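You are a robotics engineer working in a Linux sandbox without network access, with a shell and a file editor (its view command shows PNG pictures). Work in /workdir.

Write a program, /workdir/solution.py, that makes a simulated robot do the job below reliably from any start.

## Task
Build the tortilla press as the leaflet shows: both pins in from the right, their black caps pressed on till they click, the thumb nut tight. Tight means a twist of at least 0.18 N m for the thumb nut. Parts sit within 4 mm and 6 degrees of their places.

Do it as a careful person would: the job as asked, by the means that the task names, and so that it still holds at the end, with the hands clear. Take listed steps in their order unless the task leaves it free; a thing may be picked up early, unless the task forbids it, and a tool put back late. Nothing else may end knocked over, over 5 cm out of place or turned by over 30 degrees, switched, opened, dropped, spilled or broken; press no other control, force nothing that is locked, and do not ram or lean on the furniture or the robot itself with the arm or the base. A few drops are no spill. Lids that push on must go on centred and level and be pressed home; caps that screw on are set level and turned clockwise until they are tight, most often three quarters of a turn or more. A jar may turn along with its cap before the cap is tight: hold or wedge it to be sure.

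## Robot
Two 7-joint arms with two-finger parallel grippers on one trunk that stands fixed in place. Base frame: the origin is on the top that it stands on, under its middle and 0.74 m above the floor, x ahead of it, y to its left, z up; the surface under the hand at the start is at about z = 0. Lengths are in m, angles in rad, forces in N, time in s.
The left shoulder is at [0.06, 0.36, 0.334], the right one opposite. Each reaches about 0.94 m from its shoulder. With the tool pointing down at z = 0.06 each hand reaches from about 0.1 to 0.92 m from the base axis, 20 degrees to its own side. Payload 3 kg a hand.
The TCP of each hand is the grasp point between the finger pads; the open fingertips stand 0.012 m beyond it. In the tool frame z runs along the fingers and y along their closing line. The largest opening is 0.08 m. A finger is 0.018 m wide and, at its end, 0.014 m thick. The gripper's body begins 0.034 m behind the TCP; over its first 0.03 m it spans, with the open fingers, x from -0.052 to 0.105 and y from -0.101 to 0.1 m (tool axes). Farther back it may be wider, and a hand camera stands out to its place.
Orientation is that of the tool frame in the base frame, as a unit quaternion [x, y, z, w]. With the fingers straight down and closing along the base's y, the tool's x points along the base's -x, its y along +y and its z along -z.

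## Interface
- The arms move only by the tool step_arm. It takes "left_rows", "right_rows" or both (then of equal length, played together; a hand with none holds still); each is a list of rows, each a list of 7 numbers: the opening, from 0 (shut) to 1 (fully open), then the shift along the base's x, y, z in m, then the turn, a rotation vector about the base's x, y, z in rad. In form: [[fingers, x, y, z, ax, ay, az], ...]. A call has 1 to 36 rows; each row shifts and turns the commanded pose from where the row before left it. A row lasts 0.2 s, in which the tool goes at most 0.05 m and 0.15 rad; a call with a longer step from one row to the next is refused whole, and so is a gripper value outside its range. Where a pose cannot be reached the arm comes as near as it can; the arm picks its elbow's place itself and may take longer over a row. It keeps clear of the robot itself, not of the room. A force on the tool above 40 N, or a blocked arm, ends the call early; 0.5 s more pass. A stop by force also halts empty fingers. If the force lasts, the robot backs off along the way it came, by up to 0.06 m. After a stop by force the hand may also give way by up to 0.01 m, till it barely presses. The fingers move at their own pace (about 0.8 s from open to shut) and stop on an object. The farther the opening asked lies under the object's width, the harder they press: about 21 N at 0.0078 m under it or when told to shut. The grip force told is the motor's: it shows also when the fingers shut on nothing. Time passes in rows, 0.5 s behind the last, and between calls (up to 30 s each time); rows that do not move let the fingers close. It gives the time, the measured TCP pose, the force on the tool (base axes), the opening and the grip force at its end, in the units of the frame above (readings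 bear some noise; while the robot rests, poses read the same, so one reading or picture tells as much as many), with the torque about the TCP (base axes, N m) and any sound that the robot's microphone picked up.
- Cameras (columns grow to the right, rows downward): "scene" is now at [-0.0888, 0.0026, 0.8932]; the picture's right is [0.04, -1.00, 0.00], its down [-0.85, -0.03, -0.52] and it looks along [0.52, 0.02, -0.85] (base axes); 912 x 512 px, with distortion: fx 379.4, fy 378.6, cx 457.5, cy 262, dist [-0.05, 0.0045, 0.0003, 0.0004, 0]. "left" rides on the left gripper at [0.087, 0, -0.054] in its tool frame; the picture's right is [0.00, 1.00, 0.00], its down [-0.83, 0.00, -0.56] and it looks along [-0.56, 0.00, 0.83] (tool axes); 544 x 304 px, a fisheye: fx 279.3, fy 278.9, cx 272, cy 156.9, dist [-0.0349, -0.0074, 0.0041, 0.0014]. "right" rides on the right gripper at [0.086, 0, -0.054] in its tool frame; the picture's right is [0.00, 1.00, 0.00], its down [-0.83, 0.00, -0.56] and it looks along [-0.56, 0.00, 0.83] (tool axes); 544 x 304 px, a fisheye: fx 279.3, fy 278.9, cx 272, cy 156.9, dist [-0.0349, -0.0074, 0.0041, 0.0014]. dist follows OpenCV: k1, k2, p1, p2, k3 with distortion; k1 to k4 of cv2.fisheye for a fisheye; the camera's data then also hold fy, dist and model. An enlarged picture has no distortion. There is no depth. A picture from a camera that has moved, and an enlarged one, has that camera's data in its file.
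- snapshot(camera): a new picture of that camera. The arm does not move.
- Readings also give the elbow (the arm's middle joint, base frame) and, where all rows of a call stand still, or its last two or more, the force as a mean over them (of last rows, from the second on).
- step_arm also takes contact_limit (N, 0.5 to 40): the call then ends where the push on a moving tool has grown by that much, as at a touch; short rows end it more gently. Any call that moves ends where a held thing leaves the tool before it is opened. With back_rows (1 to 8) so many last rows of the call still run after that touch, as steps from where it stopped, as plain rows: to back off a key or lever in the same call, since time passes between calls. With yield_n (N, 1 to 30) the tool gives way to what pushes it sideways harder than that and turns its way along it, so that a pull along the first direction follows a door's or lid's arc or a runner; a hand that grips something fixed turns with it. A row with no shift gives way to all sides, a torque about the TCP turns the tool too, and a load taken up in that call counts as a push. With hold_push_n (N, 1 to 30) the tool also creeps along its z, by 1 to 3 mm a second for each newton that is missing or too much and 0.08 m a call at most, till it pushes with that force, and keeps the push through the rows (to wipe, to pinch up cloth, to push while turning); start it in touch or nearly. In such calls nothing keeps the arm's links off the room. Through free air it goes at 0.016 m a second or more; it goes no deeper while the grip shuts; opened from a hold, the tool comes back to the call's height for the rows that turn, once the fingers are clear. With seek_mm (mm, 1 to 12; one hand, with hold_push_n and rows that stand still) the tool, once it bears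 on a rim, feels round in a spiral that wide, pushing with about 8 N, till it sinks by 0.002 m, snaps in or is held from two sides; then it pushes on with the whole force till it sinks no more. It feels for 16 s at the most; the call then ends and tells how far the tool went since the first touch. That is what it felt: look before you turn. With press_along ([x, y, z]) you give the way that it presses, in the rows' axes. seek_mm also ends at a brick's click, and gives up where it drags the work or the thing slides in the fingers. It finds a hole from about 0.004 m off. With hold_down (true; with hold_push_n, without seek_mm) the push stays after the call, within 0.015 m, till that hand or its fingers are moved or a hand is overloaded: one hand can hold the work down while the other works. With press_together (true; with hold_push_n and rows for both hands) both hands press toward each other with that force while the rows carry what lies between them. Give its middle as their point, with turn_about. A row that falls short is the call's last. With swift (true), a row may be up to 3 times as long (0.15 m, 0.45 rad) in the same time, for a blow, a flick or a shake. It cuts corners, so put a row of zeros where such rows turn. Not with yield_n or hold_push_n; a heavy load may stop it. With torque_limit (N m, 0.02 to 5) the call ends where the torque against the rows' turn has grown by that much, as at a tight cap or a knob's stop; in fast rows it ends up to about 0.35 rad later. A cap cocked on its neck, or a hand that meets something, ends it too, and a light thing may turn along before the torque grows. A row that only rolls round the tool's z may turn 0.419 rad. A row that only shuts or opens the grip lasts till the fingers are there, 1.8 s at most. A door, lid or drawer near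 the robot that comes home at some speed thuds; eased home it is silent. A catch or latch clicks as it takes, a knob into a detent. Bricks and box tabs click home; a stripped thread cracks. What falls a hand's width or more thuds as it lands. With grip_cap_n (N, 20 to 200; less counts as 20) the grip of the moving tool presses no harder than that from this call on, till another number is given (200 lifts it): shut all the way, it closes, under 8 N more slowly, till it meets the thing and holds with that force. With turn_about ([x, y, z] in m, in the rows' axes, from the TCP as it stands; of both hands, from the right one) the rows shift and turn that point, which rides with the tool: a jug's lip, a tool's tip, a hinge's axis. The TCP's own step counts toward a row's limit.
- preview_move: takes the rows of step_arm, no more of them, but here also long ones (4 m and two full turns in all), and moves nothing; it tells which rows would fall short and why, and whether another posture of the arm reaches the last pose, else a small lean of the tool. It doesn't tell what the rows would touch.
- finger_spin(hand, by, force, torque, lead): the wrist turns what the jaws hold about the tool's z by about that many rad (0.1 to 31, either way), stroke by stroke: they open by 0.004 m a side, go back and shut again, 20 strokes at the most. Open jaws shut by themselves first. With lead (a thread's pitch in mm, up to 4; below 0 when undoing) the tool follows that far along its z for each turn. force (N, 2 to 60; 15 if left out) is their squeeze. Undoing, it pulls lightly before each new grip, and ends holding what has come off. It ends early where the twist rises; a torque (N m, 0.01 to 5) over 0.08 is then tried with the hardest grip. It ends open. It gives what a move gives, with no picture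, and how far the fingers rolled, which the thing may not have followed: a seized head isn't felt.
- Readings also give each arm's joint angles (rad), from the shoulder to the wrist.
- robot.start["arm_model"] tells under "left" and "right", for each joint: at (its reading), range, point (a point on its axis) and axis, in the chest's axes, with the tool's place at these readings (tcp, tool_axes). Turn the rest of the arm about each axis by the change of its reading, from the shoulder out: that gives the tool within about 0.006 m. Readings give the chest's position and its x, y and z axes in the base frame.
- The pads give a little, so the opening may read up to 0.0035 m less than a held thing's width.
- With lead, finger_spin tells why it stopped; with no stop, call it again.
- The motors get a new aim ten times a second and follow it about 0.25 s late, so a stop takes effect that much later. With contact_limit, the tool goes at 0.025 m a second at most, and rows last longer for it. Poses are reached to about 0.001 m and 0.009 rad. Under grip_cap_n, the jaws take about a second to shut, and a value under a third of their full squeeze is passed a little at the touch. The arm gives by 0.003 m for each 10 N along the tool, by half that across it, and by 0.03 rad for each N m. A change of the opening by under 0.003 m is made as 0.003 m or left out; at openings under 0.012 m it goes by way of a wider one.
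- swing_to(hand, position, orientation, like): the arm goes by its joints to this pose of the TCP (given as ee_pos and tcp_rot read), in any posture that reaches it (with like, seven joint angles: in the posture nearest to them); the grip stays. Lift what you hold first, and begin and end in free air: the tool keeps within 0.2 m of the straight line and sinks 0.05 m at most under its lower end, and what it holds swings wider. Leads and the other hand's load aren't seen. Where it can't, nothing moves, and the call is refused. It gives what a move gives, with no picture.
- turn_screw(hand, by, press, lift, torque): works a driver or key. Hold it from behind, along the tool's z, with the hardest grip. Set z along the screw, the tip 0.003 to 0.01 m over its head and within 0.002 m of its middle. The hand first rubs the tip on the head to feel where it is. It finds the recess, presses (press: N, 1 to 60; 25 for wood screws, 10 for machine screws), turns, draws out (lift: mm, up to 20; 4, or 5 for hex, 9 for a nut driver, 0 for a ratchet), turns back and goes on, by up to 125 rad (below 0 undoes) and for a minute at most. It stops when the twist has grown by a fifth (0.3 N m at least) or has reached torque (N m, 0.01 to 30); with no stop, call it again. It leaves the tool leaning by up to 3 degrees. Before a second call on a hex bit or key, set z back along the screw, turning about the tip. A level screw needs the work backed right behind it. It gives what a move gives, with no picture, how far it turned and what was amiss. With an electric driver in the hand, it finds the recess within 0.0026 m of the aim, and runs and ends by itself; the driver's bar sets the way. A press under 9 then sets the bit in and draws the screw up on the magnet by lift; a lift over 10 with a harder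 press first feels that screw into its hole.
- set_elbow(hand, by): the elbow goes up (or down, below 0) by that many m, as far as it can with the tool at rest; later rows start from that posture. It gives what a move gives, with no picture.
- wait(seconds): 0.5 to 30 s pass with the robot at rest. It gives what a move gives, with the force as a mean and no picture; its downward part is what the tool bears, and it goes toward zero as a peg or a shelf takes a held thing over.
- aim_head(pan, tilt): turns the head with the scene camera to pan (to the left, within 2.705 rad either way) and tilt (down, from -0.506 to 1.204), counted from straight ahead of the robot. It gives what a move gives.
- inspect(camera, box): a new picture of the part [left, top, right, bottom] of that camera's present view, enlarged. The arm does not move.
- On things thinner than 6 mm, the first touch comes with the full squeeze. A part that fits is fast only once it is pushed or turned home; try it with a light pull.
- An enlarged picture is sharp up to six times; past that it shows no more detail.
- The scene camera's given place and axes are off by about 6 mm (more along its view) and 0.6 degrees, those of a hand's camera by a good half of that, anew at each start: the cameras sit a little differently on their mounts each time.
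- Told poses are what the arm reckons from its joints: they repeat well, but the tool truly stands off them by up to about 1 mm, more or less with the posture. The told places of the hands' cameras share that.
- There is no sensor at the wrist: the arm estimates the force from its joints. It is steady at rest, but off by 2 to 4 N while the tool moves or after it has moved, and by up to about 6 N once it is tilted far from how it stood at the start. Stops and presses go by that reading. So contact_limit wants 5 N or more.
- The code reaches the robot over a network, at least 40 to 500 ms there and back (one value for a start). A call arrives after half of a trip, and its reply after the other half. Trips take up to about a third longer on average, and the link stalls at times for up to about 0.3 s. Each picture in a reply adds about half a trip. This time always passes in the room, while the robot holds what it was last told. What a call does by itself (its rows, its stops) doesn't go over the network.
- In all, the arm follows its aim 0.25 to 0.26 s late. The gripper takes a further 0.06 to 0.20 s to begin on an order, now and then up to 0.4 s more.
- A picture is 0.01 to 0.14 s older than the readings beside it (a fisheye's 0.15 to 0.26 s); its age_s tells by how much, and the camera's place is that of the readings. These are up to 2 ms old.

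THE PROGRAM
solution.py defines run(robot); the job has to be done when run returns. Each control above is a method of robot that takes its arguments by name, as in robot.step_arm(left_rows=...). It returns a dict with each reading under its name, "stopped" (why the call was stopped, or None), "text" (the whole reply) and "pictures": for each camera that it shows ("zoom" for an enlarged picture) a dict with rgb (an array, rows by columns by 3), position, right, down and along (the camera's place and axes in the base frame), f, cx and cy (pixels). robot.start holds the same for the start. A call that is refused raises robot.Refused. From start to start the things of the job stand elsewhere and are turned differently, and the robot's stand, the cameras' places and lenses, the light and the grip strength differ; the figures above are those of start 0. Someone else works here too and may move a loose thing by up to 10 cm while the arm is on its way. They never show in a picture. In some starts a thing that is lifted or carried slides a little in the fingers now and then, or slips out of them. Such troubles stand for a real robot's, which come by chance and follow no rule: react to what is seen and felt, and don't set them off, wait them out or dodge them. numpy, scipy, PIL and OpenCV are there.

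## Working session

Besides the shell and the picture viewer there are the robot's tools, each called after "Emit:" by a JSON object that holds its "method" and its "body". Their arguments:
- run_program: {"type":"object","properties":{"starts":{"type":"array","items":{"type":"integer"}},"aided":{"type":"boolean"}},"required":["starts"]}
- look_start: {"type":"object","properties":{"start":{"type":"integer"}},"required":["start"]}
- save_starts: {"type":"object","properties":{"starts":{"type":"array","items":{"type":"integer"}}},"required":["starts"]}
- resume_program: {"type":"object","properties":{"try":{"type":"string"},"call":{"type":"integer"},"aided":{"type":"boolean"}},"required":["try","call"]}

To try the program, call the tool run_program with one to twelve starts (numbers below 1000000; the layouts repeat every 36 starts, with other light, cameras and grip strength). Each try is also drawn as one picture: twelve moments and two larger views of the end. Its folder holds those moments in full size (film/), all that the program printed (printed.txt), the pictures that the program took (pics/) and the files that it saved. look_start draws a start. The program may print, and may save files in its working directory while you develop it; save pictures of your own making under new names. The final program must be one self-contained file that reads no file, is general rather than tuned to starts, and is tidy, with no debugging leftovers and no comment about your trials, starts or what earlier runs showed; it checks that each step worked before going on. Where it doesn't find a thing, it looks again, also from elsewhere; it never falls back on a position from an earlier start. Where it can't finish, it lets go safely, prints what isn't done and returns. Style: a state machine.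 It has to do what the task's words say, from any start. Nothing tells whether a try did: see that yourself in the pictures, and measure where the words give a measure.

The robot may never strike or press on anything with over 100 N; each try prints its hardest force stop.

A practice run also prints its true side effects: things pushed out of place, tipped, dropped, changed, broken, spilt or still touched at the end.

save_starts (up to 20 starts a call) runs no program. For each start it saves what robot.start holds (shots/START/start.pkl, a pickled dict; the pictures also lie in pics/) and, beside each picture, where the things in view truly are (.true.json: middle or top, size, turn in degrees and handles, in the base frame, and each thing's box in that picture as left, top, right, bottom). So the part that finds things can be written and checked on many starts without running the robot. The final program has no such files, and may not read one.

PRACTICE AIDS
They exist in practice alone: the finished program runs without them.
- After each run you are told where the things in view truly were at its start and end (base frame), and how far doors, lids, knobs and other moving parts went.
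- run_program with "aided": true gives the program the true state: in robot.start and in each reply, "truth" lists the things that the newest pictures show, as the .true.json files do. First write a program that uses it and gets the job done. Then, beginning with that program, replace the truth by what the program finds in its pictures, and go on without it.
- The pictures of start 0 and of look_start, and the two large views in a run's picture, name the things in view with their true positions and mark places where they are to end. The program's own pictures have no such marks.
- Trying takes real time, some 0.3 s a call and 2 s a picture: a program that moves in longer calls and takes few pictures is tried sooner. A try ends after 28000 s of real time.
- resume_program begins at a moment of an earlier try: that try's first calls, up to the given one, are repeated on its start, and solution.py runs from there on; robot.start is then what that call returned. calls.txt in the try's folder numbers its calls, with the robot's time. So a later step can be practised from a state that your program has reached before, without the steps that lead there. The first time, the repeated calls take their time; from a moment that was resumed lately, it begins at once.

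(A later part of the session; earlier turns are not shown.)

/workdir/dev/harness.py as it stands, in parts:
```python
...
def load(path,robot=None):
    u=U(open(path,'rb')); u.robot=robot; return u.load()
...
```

```bash
cd /workdir; sed -n 552,650p runs/039_start41/log.txt | cut -c1-220; cat src/20_parts.py
```

```text
== #466 choose [thumb nut] real 1112 cpu 209
   plan thumb nut [286.  450.4   6. ] 13s left 5.6 g 1.4 (0, 1, 170, 0) pick 1.9/10 place 0.3/10  [ 485.  -200.    11.9]
== #466 approach [thumb nut] real 1124 cpu 218
  #467 t701 l 1r [0. 0. 0.]  -> [594.5  34.8 187.4] F[ 0.8  0.9 -1.3] w41.8 
  #468 t704 l swing_to  -> [509.9 378.6 148.5] F[ 2.6 -1.1  1. ] w41.8 
  #469 t707 l swing_to  -> [284.8 438.5  75.8] F[0.4 1.7 0.5] w41.8 
   resight thumb nut True 1.00 d [ 0.  -1.2 -0. ] [ 0. -0.  0.] at [286.  449.2   6. ] [-0. -0.  1.]
  #472 t710 l 5r [  0.5   3.9 -29.5]  -> [285.3 442.5  46.7] F[1.1 0.8 0.9] w41.8 
   resight thumb nut True 0.94 d [-0.1 -0.3  0.7] [-0. -0. -0.] at [285.9 448.9   6.7] [-0.  0.  1.]
== #473 grasp [thumb nut] real 1135 cpu 219
  #474 t713 l 4r [  0.4   4.9 -28.9] {'contact_limit': 8} -> [285.4 447.1  17.5] F[1.3 1.4 0.6] w41.8 
  #475 t714 l 1r [0. 0. 0.]  -> [285.3 447.1  17.6] F[0.7 1.  0.7] w27.0 G31 
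  #476 t716 l 5r [ 0.  0. 44.]  -> [285.9 446.9  61.9] F[ 0.3  0.2 -3. ] w27.0 G30 
== #476 carry [thumb nut] real 1138 cpu 219
   load True 0.92 d [-0.2  0.7 -0.3] [ 0.2 -0.1 -0.1]
  #478 swing_to REFUSED it found no way there; nothing moved
  #479 t719 l swing_to  -> [532.8 331.1 143.8] F[ 2.5  0.5 -0.7] w26.6 G31 
  #480 t721 l swing_to  -> [582.1 150.7 262.1] F[ 1.   0.3 -1.5] w0.0 G24 STOP
      heard: thud, thud | stopped (left hand): the held thing left the tool; the commanded pose is now the measured one
PRINT Trouble: the left arm was stopped on its way: stopped (left hand): the held thing left the tool; the commanded pose is now the measured one
== #480 recover [thumb nut] real 1145 cpu 220
== #480 search [thumb nut] real 1145 cpu 220
  #481 t722 l swing_to  -> [586.9 147.7 162.8] F[-0.5  2.9  0.3] w0.0 G24 
  #484 t729 l swing_to  -> [618.5 132.8 158.3] F[ 0.   1.5 -1.2] w0.0 G24 
   resight thumb nut False 0.92 d [0. 0. 0.] [0. 0. 0.] at [585.1 148.1  15.6] [-0.09  0.27  0.96]
   find 1s thumb nut 0.78 [576 131   9]  
== #486 choose [thumb nut] real 1152 cpu 221
   plan thumb nut [575.7 130.6   8.9] 25s left 5.0 g 1.6 (0, 1, 160, 0) pick 1.0/6 place 0.4/20  [ 485.  -200.    11.9]
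== #486 approach [thumb nut] real 1177 cpu 237
  #487 t748 l 1r [0. 0. 0.]  -> [619.6 133.2 158.3] F[ 0.   1.4 -0.8] w44.0 
  #488 t751 l swing_to  -> [570.3 136.4  81. ] F[0.3 0.1 1.1] w44.0 
   resight thumb nut True 0.73 d [ 0.4 -0.3  0.2] [-2.   3.2  0.7] at [576.1 130.2   9.1] [-0.   -0.23  0.97]
  #491 t755 l 6r [  4.8  -1.4 -29.6]  -> [575.5 135.4  51.6] F[0.9 0.5 0.4] w44.0 
   resight thumb nut True 0.80 d [ 0.1 -0.1 -0.1] [-0.1  0.2  0. ] at [576.2 130.1   9. ] [-0.   -0.23  0.97]
== #492 grasp [thumb nut] real 1189 cpu 237
  #493 t758 l 5r [  0.7  -3.6 -29.9] {'contact_limit': 8} -> [575.8 131.6  21.5] F[0.8 2.  0.2] w44.0 
  #494 t759 l 1r [0. 0. 0.]  -> [575.8 131.6  21.3] F[0.5 1.7 0.2] w26.6 G31 
  #495 t761 l 5r [ 0.  0. 44.]  -> [576.1 131.6  65.3] F[ 2.3  0.7 -1.6] w26.6 G31 
== #495 carry [thumb nut] real 1194 cpu 237
   load True 0.96 d [-0.2  0.6 -0.3] [-0.1  0.1  0.1]
  #497 t763 l swing_to  -> [572.8  32.3 264.5] F[ 2.1  2.1 -1.5] w26.6 G31 
  #498 t764 l swing_to  -> [ 486.1 -196.1   67.2] F[ 1.9  1.1 -0.5] w26.6 G31 
== #499 lay_down [thumb nut] real 1201 cpu 238
   load True 0.69 d [ 1.8 -0.  -0.6] [ 0.   5.2 -0. ]
  #501 t768 l 1r [-0.4 -0.8 -0.3]  -> [ 485.9 -197.    66.9] F[ 1.4  1.  -0.7] w26.6 G31 
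  #502 t770 l 4r [  0.    0.  -44.5] {'contact_limit': 8} -> [ 486.  -196.6   23.4] F[0.8 2.7 1.3] w26.6 G31 STOP
      stopped in row 4 (left hand): touch
  #503 t772 l 1r [0. 0. 0.]  -> [ 486.  -196.5   23.3] F[1.1 2.9 1.2] w43.7 
  #504 t774 l 7r [10.9 23.2 54.2]  -> [ 497.  -172.7   77.7] F[ 0.4  1.2 -1.3] w43.7 
== #504 choose [thumb nut] real 1210 cpu 239
   plan thumb nut [ 485.  -200.    12.4] 1s right 1.7 g 1.0 (0, 1, 0, 0) pick 0.5/0 place 0.2/0  
== #504 approach [thumb nut] real 1211 cpu 240
  #505 t778 l swing_to  -> [420.  360.1 420.1] F[1.9 0.4 1.4] w43.7 
  #507 t780 r 1r [0. 0. 0.]  -> [ 420.4 -359.7  419.6] F[ 0.6 -0.8 -0.9] w43.3 
  #508 t782 r swing_to  -> [ 485.  -200.1   80.4] F[1.1 0.  1.8] w43.3 
   resight thumb nut True 0.99 d [-0.2 -0.2 -0.5] [ 0.1 -0.  -0. ] at [ 484.8 -200.2   11.9] [ 0. -0.  1.]
  #511 t786 r 6r [ -0.3  -0.3 -30.5]  -> [ 484.4 -200.1   49.7] F[ 1.6 -0.2  0.1] w43.3 
   resight thumb nut True 0.99 d [-0.   0.   0.1] [-0.  0.  0.] at [ 484.7 -200.2   12. ] [0. 0. 1.]
== #512 grasp [thumb nut] real 1219 cpu 241
  #513 t789 r 4r [  0.    0.  -29.9] {'contact_limit': 8} -> [ 484.8 -200.1   20. ] F[ 1.5 -0.4  0.8] w43.3 
  #514 t790 r 1r [0. 0. 0.]  -> [ 484.8 -200.1   20. ] F[ 1.7 -0.5  1. ] w27.0 G31 
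  #515 t792 r 5r [ 0.  0. 44.]  -> [ 484.2 -200.    64.4] F[ 1.8  0.7 -0.7] w26.6 G31 
== #515 carry [thumb nut] real 1223 cpu 241
   load True 0.96 d [-0.1  0.  -0.1] [ 0.   0.1 -0. ]
  #517 t794 r swing_to  -> [588.7  25.6 208.1] F[ 2.  -1.  -0.1] w26.6 G31 
== #518 line_up [thumb nut] real 1228 cpu 241
   load True 0.96 d [-0.1  0.1 -0.1] [ 0.   0.1 -0. ]
   register 0.72 243/298 905/1286 d [ 0.5 -0.3  0.2] [-0.  -0.  -0.1] at [480.1  24.4  -0.1] head [ 0.2 -0.3  0.1]
   confirm red grip 0.89 0.90/0.59/0.6 0.89/0.44/0.7 off [-0.3  1.1  0.8] [0.  0.2 0. ]
  #521 t798 r 6r [  0.5  -0.2 -39.9]  -> [588.9  25.7 168.4] F[ 1.3 -0.2  1.8] w26.6 G31 
   load True 0.97 d [0. 0. 0.] [-0.   0.1 -0. ]
   register 0.73 202/232 779/1132 d [-0.   0.1  0. ] [-0.  -0.  -0.1] at [480.1  24.5  -0.1] head [ 0.2 -0.2  0.1]
   confirm red grip 0.87 0.91/0.39/0.6 0.00/0.00/0.0 off [-0.1  1.2  0.3] [-0.   0.3  0. ]
== #523 insert [thumb nut] real 1237 cpu 243
  #524 t801 r 4r [ 0.   0.  -5.2] {'contact_limit': 8} -> [588.9  25.8 163.4] F[2.  0.4 2.1] w26.6 G31 
  #525 t805 r 15r [ 0.   0.  -0.5]  -> [588.8  25.6 162.7] F[ 0.5 -0.5 -0.9] w26.6 G30 
  #526 t806 r 1r [0. 0. 0.]  -> [588.9  25.5 163.2] F[0.7 0.3 0.2] w43.7 
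  #527 t808 r 7r [ 0.1  0.1 60. ]  -> [588.8  25.2 223.4] F[ 0.5 -1.5  0.8] w43.7 
== #527 verify [thumb nut] real 1247 cpu 243
   register 0.70 187/240 836/1219 d [-0.9 -0.5  0.4] [ 0.1 -0.   0.1] at [479.1  24.    0.2] head [-0.4 -0.7 -0.1]
   confirm red grip 0.45 0.51/0.04/0.3 0.59/0.03/0.3 off [-0.3  0.7  0. ] [0. 0. 0.]
   confirm thumb nut 0.89 0.95/0.76/0.8 0.83/0.76/0.8 off [ 0.5  0.9 -0. ] [0.2 0.2 0. ]
== #529 reach_nut [thumb nut] real 1250 cpu 244
  #530 t810 r 1r [0. 0. 0.]  -> [588.8  25.2 223.4] F[ 0.6 -1.4  0.9] w43.7 
  #531 t812 r swing_to  -> [587.7  23.6 213.3] F[3.2 0.8 1.2] w43.7 
== #532 screw_nut [thumb nut] real 1253 cpu 244
== #532 tighten_nut [thumb nut] real 1253 cpu 244
  #533 t815 r 7r [  0.    0.1 -60. ]  -> [587.9  24.6 153.4] F[ 1.6 -0.5  1.8] w43.7 
  #534 t817 r 1r [0. 0. 0.]  -> [587.9  24.6 153.8] F[0.3 1.1 1.2] w27.4 G31 
  #535 t819 r 8r [0. 0. 0.]  -> [588.   24.2 153.9] F[2.1 0.6 1.2] w27.4 G31 
  #536 t820 r 1r [0. 0. 0.]  -> [588.   24.2 153.8] F[2.3 0.5 1. ] w44.0 
  #537 t822 r 4r [0. 0. 0.]  -> [588.2  23.7 153.8] F[ 0.5 -0.2  1. ] w44.0 
  #538 t823 r 1r [0. 0. 0.]  -> [588.1  23.8 153.8] F[ 0.7 -0.1  1. ] w27.4 G31 
  #539 t825 r 8r [0. 0. 0.]  -> [588.2  24.2 154. ] F[1.  0.7 0.9] w27.4 G31 
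  #540 t826 r 1r [0. 0. 0.]  -> [588.2  24.2 153.9] F[0.8 0.6 0.7] w44.4 
  #541 t830 r 15r [0. 0. 0.]  -> [587.8  24.  153.5] F[1.3 0.1 0.6] w44.4 
  #542 t830 r 1r [0. 0. 0.]  -> [587.8  24.1 153.5] F[1.3 0.1 0.8] w27.0 G31 
  #543 t833 r 8r [0. 0. 0.]  -> [588.   23.8 153.5] F[1.3 1.  1.7] w27.0 G31 
  #544 t834 r 1r [0. 0. 0.]  -> [588.3  23.9 153.1] F[1.5 0.9 1.6] w44.0 


# ---------------------------------------------------------------- the kit

HALF_TURNS = [spin(axis, np.pi) for axis in (X, Y, Z)]
STEEPEST = 36 * DEG


class Kind:
    """What is known of one sort of thing.

    `tone` is its colour against that of the press base, `rests` the own directions that may
    point up, `twins` the turns that leave it the same (a `turned` thing may also spin round its z),
    `lookalikes` those that nearly do, and `holds` the faces by which the fingers may take it."""

    def __init__(self, name, shape, tone, rests=(Z,), turned=False, twins=(), lookalikes=(), holds=(),
                 step=None):
        self.name, self.shape, self.tone, self.rests, self.turned = name, shape, tone, rests, turned
        self.twins, self.lookalikes, self.holds = [np.eye(4), *twins], lookalikes, holds
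        self.seats = {}
        self.corners = np.concatenate(shape.hulls)
        self.radius = np.linalg.norm(self.corners, axis=1).max()
        self.step = step or np.clip(0.055 * self.radius + 2 * MM, 2.5 * MM, 10 * MM)

    def resting(self, up, position, yaw):
        """The pose in which the thing rests on a level surface at that position."""
        rotation = turn(Z * yaw) @ turn_onto(up, Z)
        return frame(position - Z * (self.corners @ up).min(), rotation)

    @cached_property
    def leans(self):
        """Own directions that may point up while the thing leans on something."""
        rests = np.array([twin[:3, :3] @ up for twin in [np.eye(4), *self.lookalikes] for up in self.rests])
        ups = np.array([turn(Z * roll * DEG) @ turn(Y * pitch * DEG) @ Z
                        for pitch in range(0, 181, 2) for roll in range(0, 1 if self.turned else 360, 3)])
        slopes = np.arccos(np.clip(ups @ rests.T, -1, 1)).min(1)
        chosen = list(self.rests)
        for up in ups[np.argsort(slopes, kind='stable')[:(slopes < STEEPEST).sum()]]:
            alike = np.concatenate([np.array(chosen) @ twin[:3, :3] for twin in self.twins])
            if np.abs((alike - up) @ self.corners.T).max(1).min() > 2 * self.step:
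                chosen.append(up)
        return chosen[len(self.rests):]

    @cached_property
    def symmetries(self):
        spins = [spin(Z, angle * DEG) for angle in range(0, 360 if self.turned else 1, 15)]
        return np.array([twin @ each for twin in self.twins for each in spins])

    def levelled(self, pose):
        """The same pose, but with the y of a turned thing level."""
        across = np.cross(Z, pose[:3, 2])
        if not self.turned or np.linalg.norm(across) < 1e-3:
            return pose
        return frame(pose[:3, 3], np.array([np.cross(unit(across), pose[:3, 2]), unit(across), pose[:3, 2]]).T)

    def matched(self, pose, near):
        """Of the poses in which the thing is the same as in this one, that which is nearest to another."""
        options = [pose @ twin for twin in self.twins]
        if self.turned:
            options = [frame(o[:3, 3], turn_onto(near[:3, 2], o[:3, 2]) @ near[:3, :3]) for o in options]
        return min(options, key=lambda option: np.linalg.norm(step_between(option, near)[3:]))

    def misfit(self, pose, wanted):
        """How far such a thing is from where it is wanted: distance and angle."""
        step = step_between(pose, self.matched(wanted, pose))
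        return np.linalg.norm(step[:3]), np.linalg.norm(step[3:])


class Hold:
    """A pair of faces, `width` apart along the axis, with their middle and half size.
    The pads are best set at `aim`, and may be as far as `slide` from it. Given in mm.
    A `spare` hold is for when the others cannot be got at."""

    def __init__(self, axis, width, middle, half, aim=None, slide=0 * Z, spare=False):
        self.axis, self.width, self.slide, self.spare = axis, width * MM, slide * MM, spare
        self.middle, self.half = np.array(middle) * MM, np.maximum(half, 0.6) * MM
        self.aim = self.middle if aim is None else np.array(aim) * MM

    def covers(self, points):
        return (np.abs(points - self.middle) <= self.half).all(1)


def base_shape():
    shape = Shape(4).box((-125, 125), (-85, 85), (0, 32))
    shape.spacing = 1
    for side in (-1, 1):
        shape.square_hole(np.array([102.3, 68 * side, 32]), 17).square_hole(np.array([-98, 23.5 * side, 32]), 17)
    return shape


def post_board_shape():
    shape = Shape(6).box((-165, 165), (-130, 130), (0, 6)).box((60, 100), (-115, 115), (6, 26))
    return shape.square_hole(np.array([80, -90, 26]), 18.8).square_hole(np.array([80, -30, 26]), 18.8)


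def pin_board_shape():
    shape = Shape(6).box((-165, 165), (-140, 140), (0, 6)).box((-135, -105), (-115, -25), (6, 18))
    for x, y in ((130, 70), (130, -60), (75, 0), (75, -60)):
        shape.box((x - 8, x + 8), (y - 3, y + 3), (6, 18), drawn=False)
        for side in (-1, 1):
            shape.box((x + 4.6 * side, x + 8 * side), (y - 3, y + 3), (18, 23), drawn=False)
    return shape.hole(np.array([-120, -45, 18]), Z, 11).hole(np.array([-120, -95, 18]), Z, 11)


def leaflet_shape():
    shape = Shape(10).box((-191, 0), (-210.5, 210.5), (0, 2))
    shape.include(Shape(10).box((-3, 0), (-210.5, 210.5), (0, 296)), (-2, 0, 5), turn(-30 * DEG * Y))
    for side in (-1, 1):
        shape.box((-185, -70), (136 * side, 144 * side), (2, 110), drawn=False)
        shape.box((-170, -120), (136 * side, 144 * side), (110, 200), drawn=False)
    return shape


def post_shape(depth, height, hole_height):
    shape = Shape(1.6).box((-13, 13), (-depth / 2, depth / 2), (-height / 2, height / 2))
    shape.box((-8, 8), (-8, 8), (-height / 2 - 18, -height / 2))
    for side in (-1, 1):
        shape.hole(np.array([0, side * depth / 2, hole_height - height / 2]), Y * side, 8.9)
    return shape


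def tenon_holds(height):
    return [Hold(axis, 16, (0, 0, -height / 2 - 9), (8, 8, 9) * (1 - axis), (0, 0, -height / 2 - 14), 3 * Z, True)
            for axis in (X, Y)]


def plate_shape():
    shape = Shape(3).box((-90, 63.4), (-75, 75), (-10, 10)).box((63.4, 90), (-55, 55), (-10, 10))
    shape.box((-31.3, -1.3), (-70, 70), (10, 32))
    for side in (-1, 1):
        shape.hole(np.array([-16.3, 38 * side, 32]), Z, 10.6).hole(np.array([78, 55 * side, 0]), Y * side, 8.9)
    return shape


def pin_shape(length):
    tip, head = -length / 2, length / 2 - 12
    return Shape(1.6).lathe([(2, tip - 0.7), (4, tip + 2.3), (4, head), (9, head), (9, head + 11), (8, head + 12)])


def block_shape():
    shape = Shape(2).box((-14, 14), (-55, 55), (-7, 7))
    for side, face in itertools.product((-1, 1), repeat=2):
        shape.hole(np.array([0, 38 * side, 7 * face]), Z * face, 11)
    return shape


def lever_shape():
    shape = Shape(4).box((-116.8, 116.8), (-11, 11), (-11, 11))
    shape.spacing = 1.5
    shape.lathe([(3.8, 11), (3.8, 51.3), (2.8, 52.3)], (102.7, 0))
    return shape.hole(np.array([-104.1, 11, 0]), Y, 8.9).hole(np.array([-104.1, -11, 0]), -Y, 8.9)


def tube_shape(profile, bore):
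    """A tube whose ends are alike; the profile is that of its upper end."""
    shape = Shape(1.3).lathe([(radius, -height) for radius, height in profile[::-1]] + profile)
    return shape.hole(Z * profile[-1][1], Z, bore).hole(-Z * profile[-1][1], -Z, bore)


LIGHT_WOOD, SHADED_WOOD = (0, 0, -0.2), (0, -0.02, -0.45)
DARK_WOOD, RED_WOOD = (0.12, 0.06, -0.83), (0.24, -0.02, -0.6)
GREY, PAPER, STEEL = (-0.21, 0.3, -0.28), (-0.15, 0.24, -0.05), (-0.16, 0.26, -0.2)
BLACK, RED, BRASS = (-0.16, 0.3, -0.98), (0.75, 0.2, -0.8), (0.09, -0.65, -0.7)
CENTRE = (0, 0, 0)
QUARTER_TURN = [spin(Z, np.pi / 2)]
BASE = Kind('base', base_shape(), None, step=4 * MM)
POST_BOARD = Kind('post board', post_board_shape(), GREY, lookalikes=HALF_TURNS[2:])
PIN_BOARD = Kind('pin board', pin_board_shape(), GREY, lookalikes=HALF_TURNS[2:])
LEAFLET = Kind('leaflet', leaflet_shape(), PAPER, step=6 * MM)
TALL_POST = Kind('tall post', post_shape(22, 82, 68), DARK_WOOD, (Z, X, Y), False, HALF_TURNS[2:], QUARTER_TURN,
                 [Hold(X, 26, CENTRE, (0, 11, 41), (0, 0, 24), 12 * Z),
                  Hold(Y, 22, CENTRE, (13, 0, 41), (0, 0, 24), 12 * Z),
                  Hold(X, 26, CENTRE, (0, 11, 41), (0, 0, -15), 18 * Z, True),
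                  Hold(Y, 22, CENTRE, (13, 0, 41), (0, 0, -15), 18 * Z, True), *tenon_holds(82)])
SHORT_POST = Kind('short post', post_shape(24, 28, 10), DARK_WOOD, (Z, X, Y, -Z), False, HALF_TURNS[2:], QUARTER_TURN,
                  [Hold(X, 26, CENTRE, (0, 12, 14), slide=5 * Z), Hold(Y, 24, CENTRE, (13, 0, 14), slide=5 * Z),
                   Hold(Z, 46, (0, 0, -9), (7, 7, 0)), *tenon_holds(28)])
PLATE = Kind('plate', plate_shape(), RED_WOOD, step=6 * MM,
             holds=[Hold(X, 30, (-16.3, 0, 21), (0, 70, 11), (-16.3, 0, 26)),
                    Hold(X, 30, (-16.3, 0, 21), (0, 70, 11), (-16.3, 0, 23), 36 * Y, True)])
LONG_PIN = Kind('long pin', pin_shape(186), STEEL, (X,), True, (), HALF_TURNS[:1],
                [Hold(Y, 8, CENTRE, (0, 0, 80), (0, 0, 15), 24 * Z), Hold(Y, 8, CENTRE, (0, 0, 90), slide=68 * Z, spare=True)])
SHORT_PIN = Kind('short pin', pin_shape(96), STEEL, (X,), True, (), HALF_TURNS[:1],
                 [Hold(Y, 8, CENTRE, (0, 0, 35), (0, 0, 12), 10 * Z),
                  Hold(Y, 8, CENTRE, (0, 0, 45), (0, 0, -22), 20 * Z, True), Hold(Y, 18, (0, 0, 42), (0, 0, 5), spare=True)])
CAP = Kind('cap', Shape(1).lathe([(8, -9), (9, -8), (9, 7), (7, 9)]).hole(-9 * Z, -Z, 10), BLACK,
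           (Z, X, -Z), True, (), HALF_TURNS[:1], [Hold(Y, 18, CENTRE, (0, 0, 7), slide=3 * Z), Hold(Z, 18, CENTRE, (5, 5, 0))])
DOWEL = Kind('dowel', Shape(1).lathe([(3.8, -18), (5, -16.5), (5, 16.5), (3.8, 18)]), SHADED_WOOD, (Z, X), True,
             HALF_TURNS[:1], (), [Hold(Y, 10, CENTRE, (0, 0, 16.5), (0, 0, 9), 4 * Z), Hold(Z, 36, CENTRE, (3, 3, 0))])
BLOCK = Kind('block', block_shape(), DARK_WOOD, (Z, X), False, HALF_TURNS, (),
             [Hold(X, 28, CENTRE, (0, 55, 7), slide=48 * Y), Hold(Z, 14, CENTRE, (14, 55, 0), slide=48 * Y, spare=True)])
LEVER = Kind('lever', lever_shape(), LIGHT_WOOD, (Z,), False, (),
             [end @ spin(X, roll * np.pi / 2) for end in (np.eye(4), HALF_TURNS[2]) for roll in (0, 1, -1)][1:],
             [Hold(Y, 22, CENTRE, (116, 0, 11), (10, 0, 0), 60 * X),
              Hold(Z, 22, CENTRE, (90, 11, 0), (10, 0, 0), 60 * X, True)], 6 * MM)
GRIP = Kind('red grip', tube_shape([(13, 14), (12, 15)], 9.3), RED, (Z, X), True, HALF_TURNS[:1], (),
            [Hold(Y, 26, CENTRE, (0, 0, 15), (0, 0, 2), 7 * Z), Hold(Z, 30, CENTRE, (9, 9, 0))])
NUT = Kind('thumb nut', tube_shape([(13.8, 6)], 8.7), BRASS, (Z, X), True, HALF_TURNS[:1], (),
           [Hold(Y, 27.6, CENTRE, (3, 0, 6)), Hold(Z, 12, CENTRE, (12, 12, 0), spare=True)])


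def placed(x, y, z, rotation=None):
    return frame(np.array([x, y, z]) * MM, rotation)


HEAD_LEFT = turn(-np.pi / 2 * X)
POST_BOARD.seats = {kind: [placed(80, y, z) for y in (90, 30, -30, -90)] for kind, z in ((TALL_POST, 67), (SHORT_POST, 40))}
PIN_BOARD.seats = {LONG_PIN: [placed(130, 4, 22, HEAD_LEFT)], SHORT_PIN: [placed(75, -28, 22, HEAD_LEFT)],
                   DOWEL: [placed(-120, y, 24) for y in (-45, -95)]}

Step = namedtuple('Step', 'name kind seat way run short anchor')


def step(name, kind, seat, way, run, short=0, anchor=None):
    """One part of the leaflet: its seat on the base, and the way and length (mm) of its going in.
    The fingers let go of it `short` of its seat. `anchor` names the part that it goes into or onto."""
    return Step(name, kind, seat, way, run * MM, short * MM, anchor)


STEPS = [
    step('left tall post', TALL_POST, placed(-98, 23.5, 73), -Z, 18),
    step('right tall post', TALL_POST, placed(-98, -23.5, 73), -Z, 18),
    step('left short post', SHORT_POST, placed(102.3, 68, 46), -Z, 18),
    step('right short post', SHORT_POST, placed(102.3, -68, 46), -Z, 18),
    step('plate', PLATE, placed(24.3, 0, 42), -Z, 28, 3.5),
    step('long pin', LONG_PIN, placed(102.3, -1, 42, HEAD_LEFT), -Y, 174, 90, 'left short post'),
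    step('cap of the long pin', CAP, placed(102.3, -91, 42, HEAD_LEFT.T), Y, 13, 0, 'long pin'),
    step('left dowel', DOWEL, placed(8, 38, 74), -Z, 18, 0, 'plate'),
    step('right dowel', DOWEL, placed(8, -38, 74), -Z, 18, 0, 'plate'),
    step('pressure block', BLOCK, placed(8, 0, 81), -Z, 18, 0, 'plate'),
    step('lever', LEVER, placed(6.1, 0, 99), -Z, 26),
    step('short pin', SHORT_PIN, placed(-98, -1.5, 99.5, HEAD_LEFT), -Y, 84, 37, 'left tall post'),
    step('cap of the short pin', CAP, placed(-98, -46.5, 99.5, HEAD_LEFT.T), Y, 13, 0, 'short pin'),
    step('red grip', GRIP, placed(108.8, 0, 125), -Z, 41, 0, 'lever'),
    step('thumb nut', NUT, placed(108.8, 0, 146), -Z, 11, 10, 'red grip'),
]
STEPS_BY_NAME = {step.name: step for step in STEPS}
```

```bash
cd /workdir; for s in 43 45 39; do echo == $s; sed -n '/line_up \[thumb nut\]/,/tighten_nut/p' runs/039_start$s/log.txt | grep -v "^  #.* 1r \[0. 0. 0.\]" | cut -c1-150 | head -24; done; ls runs/039_start41/ov | tail -30 | tr '\n' ' '; cat ov.py
```

```text
== 43
== #469 line_up [thumb nut] real 1220 cpu 216
   load True 0.96 d [0.2 0.1 0.3] [ 0.   0.1 -0. ]
   register 0.79 260/301 993/1292 d [-0.2 -0.5  0.5] [-0.  -0.  -0.1] at [478.9  21.3   0.1] head [ 0.1 -1.1 -0.4]
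   confirm red grip 0.89 0.90/0.61/0.5 0.89/0.53/0.7 off [ 0.1 -0.4  0.7] [-0.   0.3  0. ]
  #472 t833 l 6r [ -0.1  -0.3 -39.2]  -> [588.4  19.3 172.2] F[-0.6  0.3  0.4] w27.2 G28 
   load True 0.96 d [-0.   0.1 -0. ] [-0.  0. -0.]
   register 0.78 203/236 867/1148 d [-0.   0.3 -0.2] [-0. -0. -0.] at [478.9  21.6  -0.1] head [-0.  -0.8 -0.4]
   confirm red grip 0.90 0.89/0.55/0.4 0.95/0.12/0.0 off [ 0.4 -0.4  0.1] [0.1 0.3 0. ]
  #475 t837 l 5r [ 0.3  0.3 -0.2]  -> [589.1  19.2 172.1] F[-0.6  0.2  0.6] w27.2 G28 
== #475 insert [thumb nut] real 1231 cpu 218
  #476 t838 l 4r [ 0.   0.  -5.6] {'contact_limit': 8} -> [588.6  19.1 166.3] F[-1.   0.2  0.7] w27.2 G28 
  #477 t840 l 3r [ 0.   0.  -0.5]  -> [588.6  19.6 165.8] F[-1.1  0.4  1.3] w27.2 G28 
  #479 t843 l 6r [-0.2 -0.1 60. ]  -> [588.1  19.6 226.1] F[-0.5 -1.1 -0.5] w43.2 
== #479 verify [thumb nut] real 1237 cpu 218
   register 0.78 159/182 939/1227 d [-0.   0.8  0.2] [-0.   0.  -0.1] at [478.9  22.4   0.1] head [ 0.   0.  -0.4]
   confirm red grip 0.70 0.93/0.30/0.2 0.88/0.25/0.2 off [ 0.9 -0.3 -0.4] [ 0.2  0.1 -0. ]
   confirm thumb nut 0.80 0.93/0.78/1.0 0.81/0.82/1.0 off [ 0.4 -0.8  7.7] [0.  0.2 0. ]
== #481 reach_nut [thumb nut] real 1240 cpu 219
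  #483 t848 l swing_to  -> [587.9  20.7 213.1] F[-1.7  0.2  0.1] w43.2 
== #484 screw_nut [thumb nut] real 1243 cpu 219
  #485 t852 l 8r [  0.    0.  -52.5]  -> [588.1  19.9 161.2] F[-0.1 -0.4  1.2] w43.2 
  #487 t857 l 17r [0. 0. 0.]  -> [587.9  20.1 161. ] F[-0.5 -0.7 -0.1] w26.4 G28 
  #489 t863 l 15r [ 0.   0.  -0.3]  -> [588.   20.2 160.3] F[-0.9  0.6  1.4] w43.6 
  #491 t869 l 17r [0. 0. 0.]  -> [587.5  20.3 160.4] F[ 0.   0.9 -0.5] w27.2 G28 
== 45
== #487 line_up [thumb nut] real 1201 cpu 217
   load True 0.93 d [ 0.1 -0.   0.1] [ 0.1  0.  -0. ]
   register 0.66 255/330 787/1256 d [-0.8  0.4  1. ] [-0.  -0.   0.1] at [480.1  24.    0.4] head [-0.   0.4  0.1]
   confirm red grip 0.84 0.90/0.40/0.6 0.86/0.51/0.6 off [0.5 0.3 0.1] [-0.   0.2 -0. ]
  #490 t772 l 6r [ -0.7  -0.1 -38.9]  -> [589.3  24.1 170.8] F[ 2.4  1.1 -1.2] w26.6 G24 
   load True 0.92 d [0.1 0.  0.1] [ 0.1  0.  -0. ]
   register 0.70 223/270 717/1120 d [-0.1  0.3  0.1] [0. 0. 0.] at [480.   24.3   0.6] head [-0.   0.7 -0. ]
   confirm red grip 0.79 0.89/0.37/0.5 0.00/0.00/0.0 off [ 0.5  0.1 -0.1] [-0.1  0.2  0. ]
== #492 insert [thumb nut] real 1209 cpu 219
  #493 t774 l 4r [ 0.   0.  -5.1] {'contact_limit': 8} -> [589.5  24.  166.2] F[ 2.5  0.3 -0.6] w26.6 G24 
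  #494 t777 l 13r [ 0.   0.  -0.5]  -> [589.4  23.9 165.5] F[ 1.8 -1.1 -1.7] w26.6 G24 
  #496 t780 l 6r [ 0.   0.1 60. ]  -> [589.   23.8 225.4] F[ 4.3  0.2 -1.8] w43.7 
== #496 verify [thumb nut] real 1218 cpu 219
   register 0.67 131/198 801/1186 d [ 0.8 -0.5 -0.9] [-0.  -0.  -0.1] at [480.7  23.9  -0.3] head [0.2 0.  0. ]
   confirm red grip 0.59 0.93/0.18/0.1 0.78/0.27/0.2 off [ 0.1  0.2 -1.7] [0.2 0.1 0. ]
   confirm thumb nut 0.64 0.94/0.26/1.0 0.00/0.00/0.0 off [-0.1  0.8  8. ] [0. 0. 0.]
== #498 reach_nut [thumb nut] real 1221 cpu 220
  #500 t786 l swing_to  -> [589.5  23.4 213. ] F[ 0.8  1.3 -2.5] w43.7 
== #501 screw_nut [thumb nut] real 1224 cpu 220
  #502 t790 l 8r [  0.    0.  -52.5]  -> [589.6  23.3 160.8] F[0.4 1.4 0.9] w43.7 
  #504 t795 l 17r [0. 0. 0.]  -> [589.5  23.1 160.2] F[ 2.1  1.5 -0.6] w26.9 G24 
  #506 t799 l 15r [ 0.   0.  -0.3]  -> [589.6  23.4 159.9] F[ 1.8  1.6 -2.4] w43.7 
  #508 t805 l 17r [0. 0. 0.]  -> [589.6  23.8 159.9] F[ 1.4  0.9 -1.7] w27.3 G24 
  #510 t810 l 15r [ 0.   0.  -0.4]  -> [589.8  23.5 159.7] F[ 3.   0.1 -0.5] w44.4 
== 39
== #512 line_up [thumb nut] real 1263 cpu 233
   load True 0.94 d [-0.1 -0.2 -0.1] [-0.  0.  0.]
   register 0.73 208/320 932/1249 d [ 1.1 -0.1  0.6] [-0.   0.  -0.1] at [480.5  23.7  -0. ] head [ 0.3 -0.5  0. ]
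   confirm red grip 0.87 0.88/0.55/0.6 0.86/0.47/0.7 off [-2.5  0.7  0.6] [ 0.   0.3 -0. ]
  #515 t887 r 6r [ -0.5   0.4 -39.6]  -> [586.8  24.9 168.5] F[ 0.  -0.4 -0.4] w26.9 G20 
   load True 0.93 d [-0. -0.  0.] [ 0.   0.1 -0. ]
   register 0.78 181/206 827/1108 d [-0.1 -0.1  0.5] [ 0.  0. -0.] at [480.4  23.7   0.4] head [ 0.4 -0.4  0.1]
   confirm red grip 0.86 0.91/0.39/0.6 0.00/0.00/0.0 off [-2.4  0.8  0.1] [-0.   0.3 -0. ]
  #518 t890 r 5r [0.  0.  0.5]  -> [586.5  25.  169.2] F[ 1.2 -1.  -0.8] w26.9 G20 
== #518 insert [thumb nut] real 1272 cpu 235
  #519 t892 r 4r [ 0.   0.  -5.6] {'contact_limit': 8} -> [586.4  24.8 163.7] F[ 1.  -1.   0.1] w26.9 G20 
  #520 t896 r 15r [ 0.   0.  -0.5]  -> [586.6  25.2 163. ] F[ 0.5 -1.1 -1.9] w26.9 G20 
  #522 t899 r 7r [ 0.2  0.4 60. ]  -> [586.5  25.2 223. ] F[ 0.5  0.4 -1.3] w43.7 
== #522 verify [thumb nut] real 1285 cpu 235
   register 0.73 155/211 869/1194 d [-0.4  0.5 -0.1] [ 0. -0. -0.] at [480.   24.2   0.3] head [ 0.1  0.  -0. ]
   confirm red grip 0.52 0.91/0.06/0.2 0.87/0.18/0.3 off [-2.2  1.  -0.3] [0.2 0.3 0. ]
   confirm thumb nut 0.86 0.95/0.70/1.0 0.90/0.88/0.4 off [-1.7  1.2  7.6] [0.2 0.3 0. ]
== #524 reach_nut [thumb nut] real 1288 cpu 236
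  #526 t904 r swing_to  -> [588.8  24.7 213.4] F[ 0.2 -0.4 -1.1] w43.7 
== #527 screw_nut [thumb nut] real 1292 cpu 236
  #528 t908 r 8r [  0.    0.  -52.5]  -> [588.7  24.1 161.3] F[ 0.5 -0.6  0.6] w43.7 
  #530 t914 r 17r [0. 0. 0.]  -> [588.8  24.4 161.3] F[-0.7 -0.7  0. ] w26.9 G20 
  #532 t919 r 15r [ 0.   0.  -0.3]  -> [588.8  24.2 160.7] F[-0.1 -1.1 -0.7] w44.1 
  #534 t924 r 17r [0. 0. 0.]  -> [588.9  24.  160.9] F[ 0.1 -0.3 -0.2] w26.6 G20 
0471_see.jpg 0473_see.jpg 0477_load.jpg 0486_find0.jpg 0486_find1.jpg 0486_see.jpg 0490_see.jpg 0492_see.jpg 0496_load.jpg 0500_load.jpg 0510_see.jpg 0512_see.jpg 0516_load.jpg 0519_load.jpg 0520_conf.jpg 0520_head.jpg 0520_reg.jpg 0522_load.jpg 0523_conf.jpg 0523_head.jpg 0523_reg.jpg 0529_conf.jpg 0529_head.jpg 0529_reg.jpg 0775_conf.jpg 0775_head.jpg 0775_reg.jpg 1021_conf.jpg 1021_head.jpg 1021_reg.jpg import sys,glob
from PIL import Image, ImageDraw
run,cols,size=sys.argv[1],int(sys.argv[2]),int(sys.argv[3])
d=sorted(glob.glob("/workdir/runs/"+(run.replace("_","_start") if "_" in run else run+"*")))[-1]
fs=[]
for a in sys.argv[4:]:
    if a[0]=='p': fs+=sorted(glob.glob(f'{d}/pics/{int(a[1:]):03}_*.png'))
    elif a[0]=='f': fs+=sorted(glob.glob(f'{d}/film/{a[1:]}*'))
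    else:
        n,_,t=a.partition('_'); fs+=sorted(glob.glob(f'{d}/ov/{int(n):04}_{t}*'))
ims=[Image.open(f).convert('RGB') for f in fs]
h=max(int(size*i.size[1]/i.size[0]) for i in ims)
im=Image.new('RGB',(cols*size,h*((len(fs)+cols-1)//cols)))
for i,(a,f) in enumerate(zip(ims,fs)):
    a=a.resize((size,int(size*a.size[1]/a.size[0])),Image.LANCZOS)
    if '/pics/' in f: a=a.point(lambda v:int(255*(v/255)**.7))
    ImageDraw.Draw(a).text((3,3),f.split('/')[-1][:-4],fill='yellow')
    im.paste(a,(size*(i%cols),h*(i//cols)))
im.save('/workdir/v/a.png'); print(im.size,[i.size for i in ims])
```

```bash
cd /workdir; ls runs/039_start41/pics | tail -40 | tr '\n' ' '; python3 ov.py 039_41 3 520 473_see 492_see 512_see 523_conf 529_conf 775_conf
```

```text
515_zoom.json 515_zoom.png 517_zoom.json 517_zoom.png 521_zoom.json 521_zoom.png 528_zoom.json 528_zoom.png 531_zoom.json 531_zoom.png 535_zoom.json 535_zoom.png 537_zoom.json 537_zoom.png 542_zoom.json 542_zoom.png 546_zoom.json 546_zoom.png 556_zoom.json 556_zoom.png 558_zoom.json 558_zoom.png 562_zoom.json 562_zoom.png 565_zoom.json 565_zoom.png 566_zoom.json 566_zoom.png 569_zoom.json 569_zoom.png 570_zoom.json 570_zoom.png 575_zoom.json 575_zoom.png 576_zoom.json 576_zoom.png 829_zoom.json 829_zoom.png 830_zoom.json 830_zoom.png (1560, 1040) [(544, 544), (544, 544), (544, 544), (544, 544), (544, 544), (544, 544)]
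```

View /workdir/v/a.png

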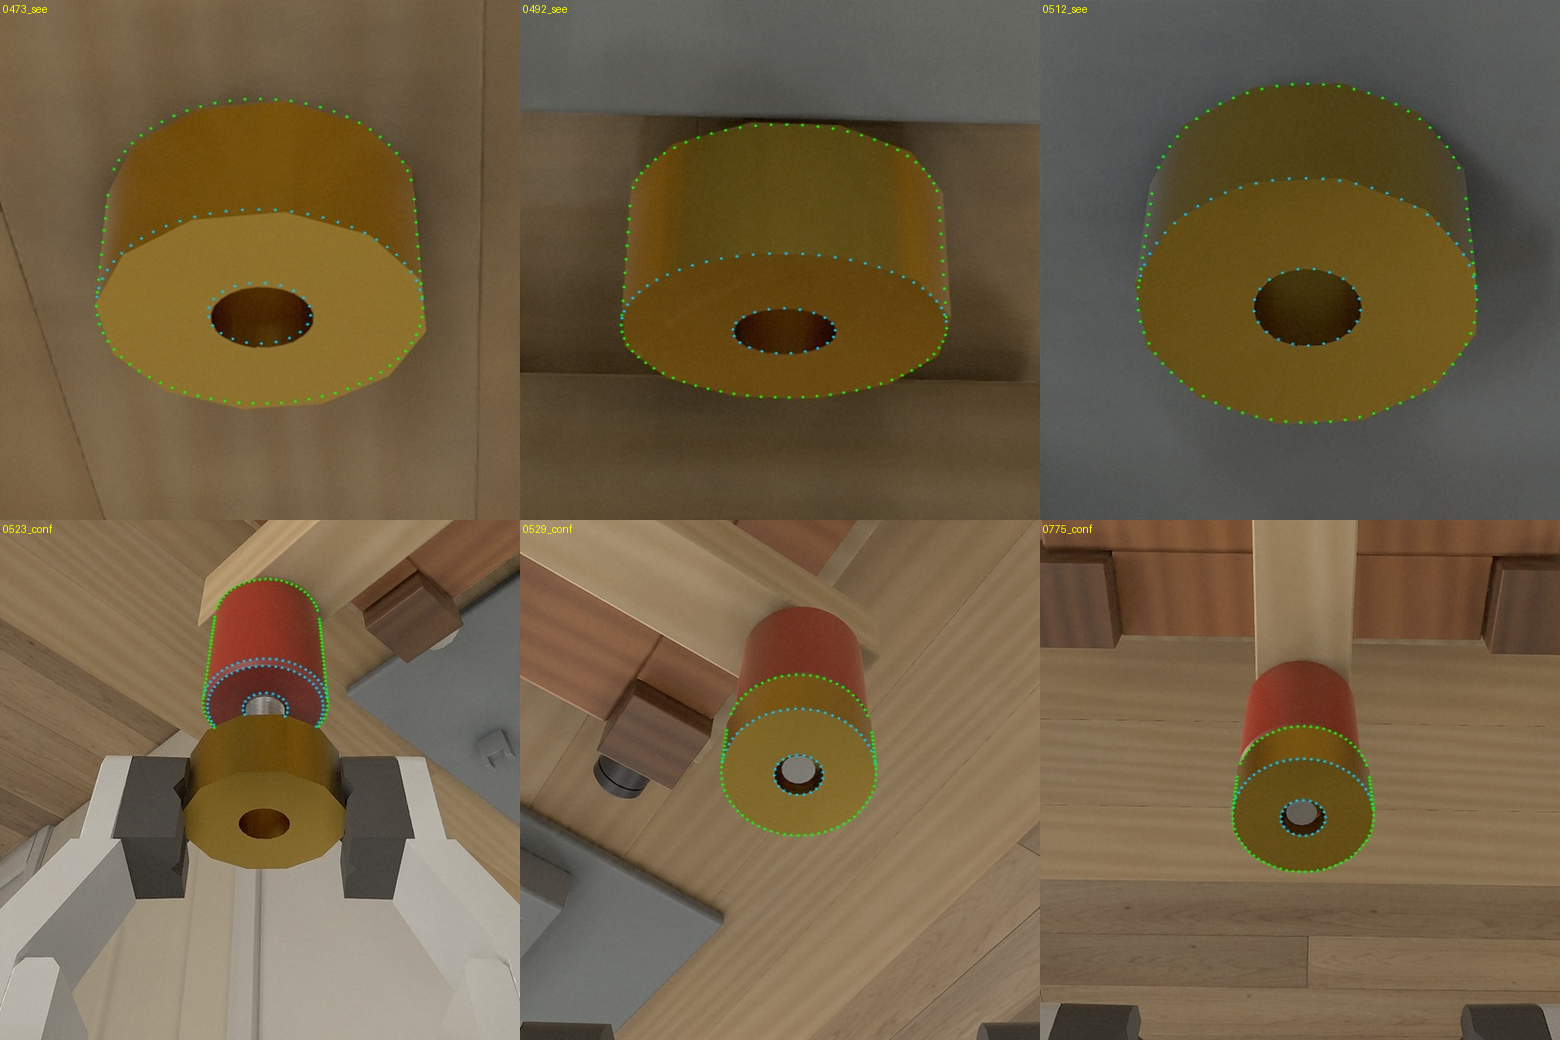

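```bash
cd /workdir; cat tr.py; python3 - <<'E'
import json,glob
for s in range(36):
    got=None
    for f in glob.glob(f'shots/{s}/pics/*.true.json'):
        d=json.load(open(f))
        items=d if isinstance(d,list) else d.get('things',d)
        for t in items:
            if 'nut' in str(t.get('name','')): got=t
    print(s,{k:v for k,v in (got or {}).items() if k!='box'})
E
```

```text
import json,glob,collections
def truth(s):
    out=[]
    for c in ('scene','left','right'):
        for t in json.load(open(f'shots/{s}/pics/000_{c}.true.json'))['things']:
            if not any(o['name']==t['name'] and o['centre']==t['centre'] for o in out): out.append(t)
    return out
if __name__=='__main__':
    D=collections.defaultdict(list)
    for s in range(36):
        for t in truth(s): D[t['name']].append((s,t))
    for n,l in D.items():
        print(n,len(l),set(tuple(t['size']) for s,t in l), set(k for s,t in l for k in t))
    for n in ('press base','press plate','press lever','long pin','short pin'):
        print(n)
        print('; '.join(f"{s}:{t['centre']} {t['yaw']:.0f} {t['tilt']}" for s,t in D[n]))
0 {'name': 'thumb nut', 'centre': [0.38, 0.41, 0.012], 'size': [0.028, 0.028, 0.012], 'yaw': 167.0, 'tilt': 0, 'foot_top_z': [0.006, 0.018]}
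1 {'name': 'thumb nut', 'centre': [0.34, 0.398, 0.012], 'size': [0.028, 0.028, 0.012], 'yaw': 23.0, 'tilt': 0, 'foot_top_z': [0.006, 0.018]}
2 {'name': 'thumb nut', 'centre': [0.314, 0.432, 0.009], 'size': [0.028, 0.028, 0.012], 'yaw': -75.0, 'tilt': 13, 'foot_top_z': [-0.001, 0.019]}
3 {'name': 'thumb nut', 'centre': [0.321, 0.378, 0.011], 'size': [0.028, 0.028, 0.012], 'yaw': -179.0, 'tilt': 22, 'foot_top_z': [0.0, 0.022]}
4 {'name': 'thumb nut', 'centre': [0.369, 0.431, 0.01], 'size': [0.028, 0.028, 0.012], 'yaw': 7.0, 'tilt': 18, 'foot_top_z': [-0.001, 0.021]}
5 {'name': 'thumb nut', 'centre': [0.286, 0.449, 0.006], 'size': [0.028, 0.028, 0.012], 'yaw': -42.0, 'tilt': 0, 'foot_top_z': [0.0, 0.012]}
6 {'name': 'thumb nut', 'centre': [0.33, 0.391, 0.012], 'size': [0.028, 0.028, 0.012], 'yaw': 143.0, 'tilt': 0, 'foot_top_z': [0.006, 0.018]}
7 {'name': 'thumb nut', 'centre': [0.277, 0.377, 0.006], 'size': [0.028, 0.028, 0.012], 'yaw': -77.0, 'tilt': 0, 'foot_top_z': [0.0, 0.012]}
8 {'name': 'thumb nut', 'centre': [0.276, 0.442, 0.006], 'size': [0.028, 0.028, 0.012], 'yaw': -45.0, 'tilt': 0, 'foot_top_z': [0.0, 0.012]}
9 {'name': 'thumb nut', 'centre': [0.354, 0.383, 0.012], 'size': [0.028, 0.028, 0.012], 'yaw': 169.0, 'tilt': 0, 'foot_top_z': [0.006, 0.018]}
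10 {'name': 'thumb nut', 'centre': [0.378, 0.398, 0.012], 'size': [0.028, 0.028, 0.012], 'yaw': -95.0, 'tilt': 0, 'foot_top_z': [0.006, 0.018]}
11 {'name': 'thumb nut', 'centre': [0.427, 0.449, 0.006], 'size': [0.028, 0.028, 0.012], 'yaw': 52.0, 'tilt': 0, 'foot_top_z': [0.0, 0.012]}
12 {'name': 'thumb nut', 'centre': [0.347, 0.41, 0.012], 'size': [0.028, 0.028, 0.012], 'yaw': 122.0, 'tilt': 0, 'foot_top_z': [0.006, 0.018]}
13 {'name': 'thumb nut', 'centre': [0.391, 0.451, 0.006], 'size': [0.028, 0.028, 0.012], 'yaw': 19.0, 'tilt': 0, 'foot_top_z': [0.0, 0.012]}
14 {'name': 'thumb nut', 'centre': [0.372, 0.404, 0.012], 'size': [0.028, 0.028, 0.012], 'yaw': 50.0, 'tilt': 0, 'foot_top_z': [0.006, 0.018]}
15 {}
16 {'name': 'thumb nut', 'centre': [0.344, 0.411, 0.012], 'size': [0.028, 0.028, 0.012], 'yaw': 162.0, 'tilt': 0, 'foot_top_z': [0.006, 0.018]}
17 {'name': 'thumb nut', 'centre': [0.317, 0.398, 0.01], 'size': [0.028, 0.028, 0.012], 'yaw': -97.0, 'tilt': 17, 'foot_top_z': [-0.001, 0.02]}
18 {'name': 'thumb nut', 'centre': [0.369, 0.451, 0.006], 'size': [0.028, 0.028, 0.012], 'yaw': -6.0, 'tilt': 0, 'foot_top_z': [0.0, 0.012]}
19 {'name': 'thumb nut', 'centre': [0.262, 0.405, 0.006], 'size': [0.028, 0.028, 0.012], 'yaw': -99.0, 'tilt': 0, 'foot_top_z': [0.0, 0.012]}
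20 {'name': 'thumb nut', 'centre': [0.314, 0.373, 0.009], 'size': [0.028, 0.028, 0.012], 'yaw': -178.0, 'tilt': 15, 'foot_top_z': [0.0, 0.019]}
21 {'name': 'thumb nut', 'centre': [0.322, 0.388, 0.011], 'size': [0.028, 0.028, 0.012], 'yaw': 0.0, 'tilt': 25, 'foot_top_z': [0.0, 0.023]}
22 {'name': 'thumb nut', 'centre': [0.354, 0.449, 0.006], 'size': [0.028, 0.028, 0.012], 'yaw': 78.0, 'tilt': 0, 'foot_top_z': [0.0, 0.012]}
23 {'name': 'thumb nut', 'centre': [0.353, 0.405, 0.012], 'size': [0.028, 0.028, 0.012], 'yaw': -150.0, 'tilt': 0, 'foot_top_z': [0.006, 0.018]}
24 {'name': 'thumb nut', 'centre': [0.365, 0.42, 0.012], 'size': [0.028, 0.028, 0.012], 'yaw': -125.0, 'tilt': 0, 'foot_top_z': [0.006, 0.018]}
25 {'name': 'thumb nut', 'centre': [0.373, 0.43, 0.01], 'size': [0.028, 0.028, 0.012], 'yaw': 147.0, 'tilt': 20, 'foot_top_z': [-0.002, 0.023]}
26 {'name': 'thumb nut', 'centre': [0.398, 0.454, 0.006], 'size': [0.028, 0.028, 0.012], 'yaw': 107.0, 'tilt': 0, 'foot_top_z': [0.0, 0.012]}
27 {'name': 'thumb nut', 'centre': [0.406, 0.445, 0.006], 'size': [0.028, 0.028, 0.012], 'yaw': 117.0, 'tilt': 0, 'foot_top_z': [0.0, 0.012]}
28 {'name': 'thumb nut', 'centre': [0.336, 0.43, 0.01], 'size': [0.028, 0.028, 0.012], 'yaw': -1.0, 'tilt': 19, 'foot_top_z': [0.0, 0.021]}
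29 {'name': 'thumb nut', 'centre': [0.362, 0.422, 0.012], 'size': [0.028, 0.028, 0.012], 'yaw': 15.0, 'tilt': 0, 'foot_top_z': [0.006, 0.018]}
30 {'name': 'thumb nut', 'centre': [0.371, 0.434, 0.009], 'size': [0.028, 0.028, 0.012], 'yaw': -43.0, 'tilt': 15, 'foot_top_z': [-0.002, 0.02]}
31 {'name': 'thumb nut', 'centre': [0.376, 0.415, 0.012], 'size': [0.028, 0.028, 0.012], 'yaw': -36.0, 'tilt': 0, 'foot_top_z': [0.006, 0.018]}
32 {'name': 'thumb nut', 'centre': [0.318, 0.419, 0.01], 'size': [0.028, 0.028, 0.012], 'yaw': -85.0, 'tilt': 18, 'foot_top_z': [0.0, 0.021]}
33 {'name': 'thumb nut', 'centre': [0.349, 0.393, 0.006], 'size': [0.028, 0.028, 0.012], 'yaw': 61.0, 'tilt': 0, 'foot_top_z': [0.0, 0.012]}
34 {'name': 'thumb nut', 'centre': [0.364, 0.407, 0.012], 'size': [0.028, 0.028, 0.012], 'yaw': -158.0, 'tilt': 0, 'foot_top_z': [0.006, 0.018]}
35 {'name': 'thumb nut', 'centre': [0.414, 0.452, 0.006], 'size': [0.028, 0.028, 0.012], 'yaw': 78.0, 'tilt': 0, 'foot_top_z': [0.0, 0.012]}
```

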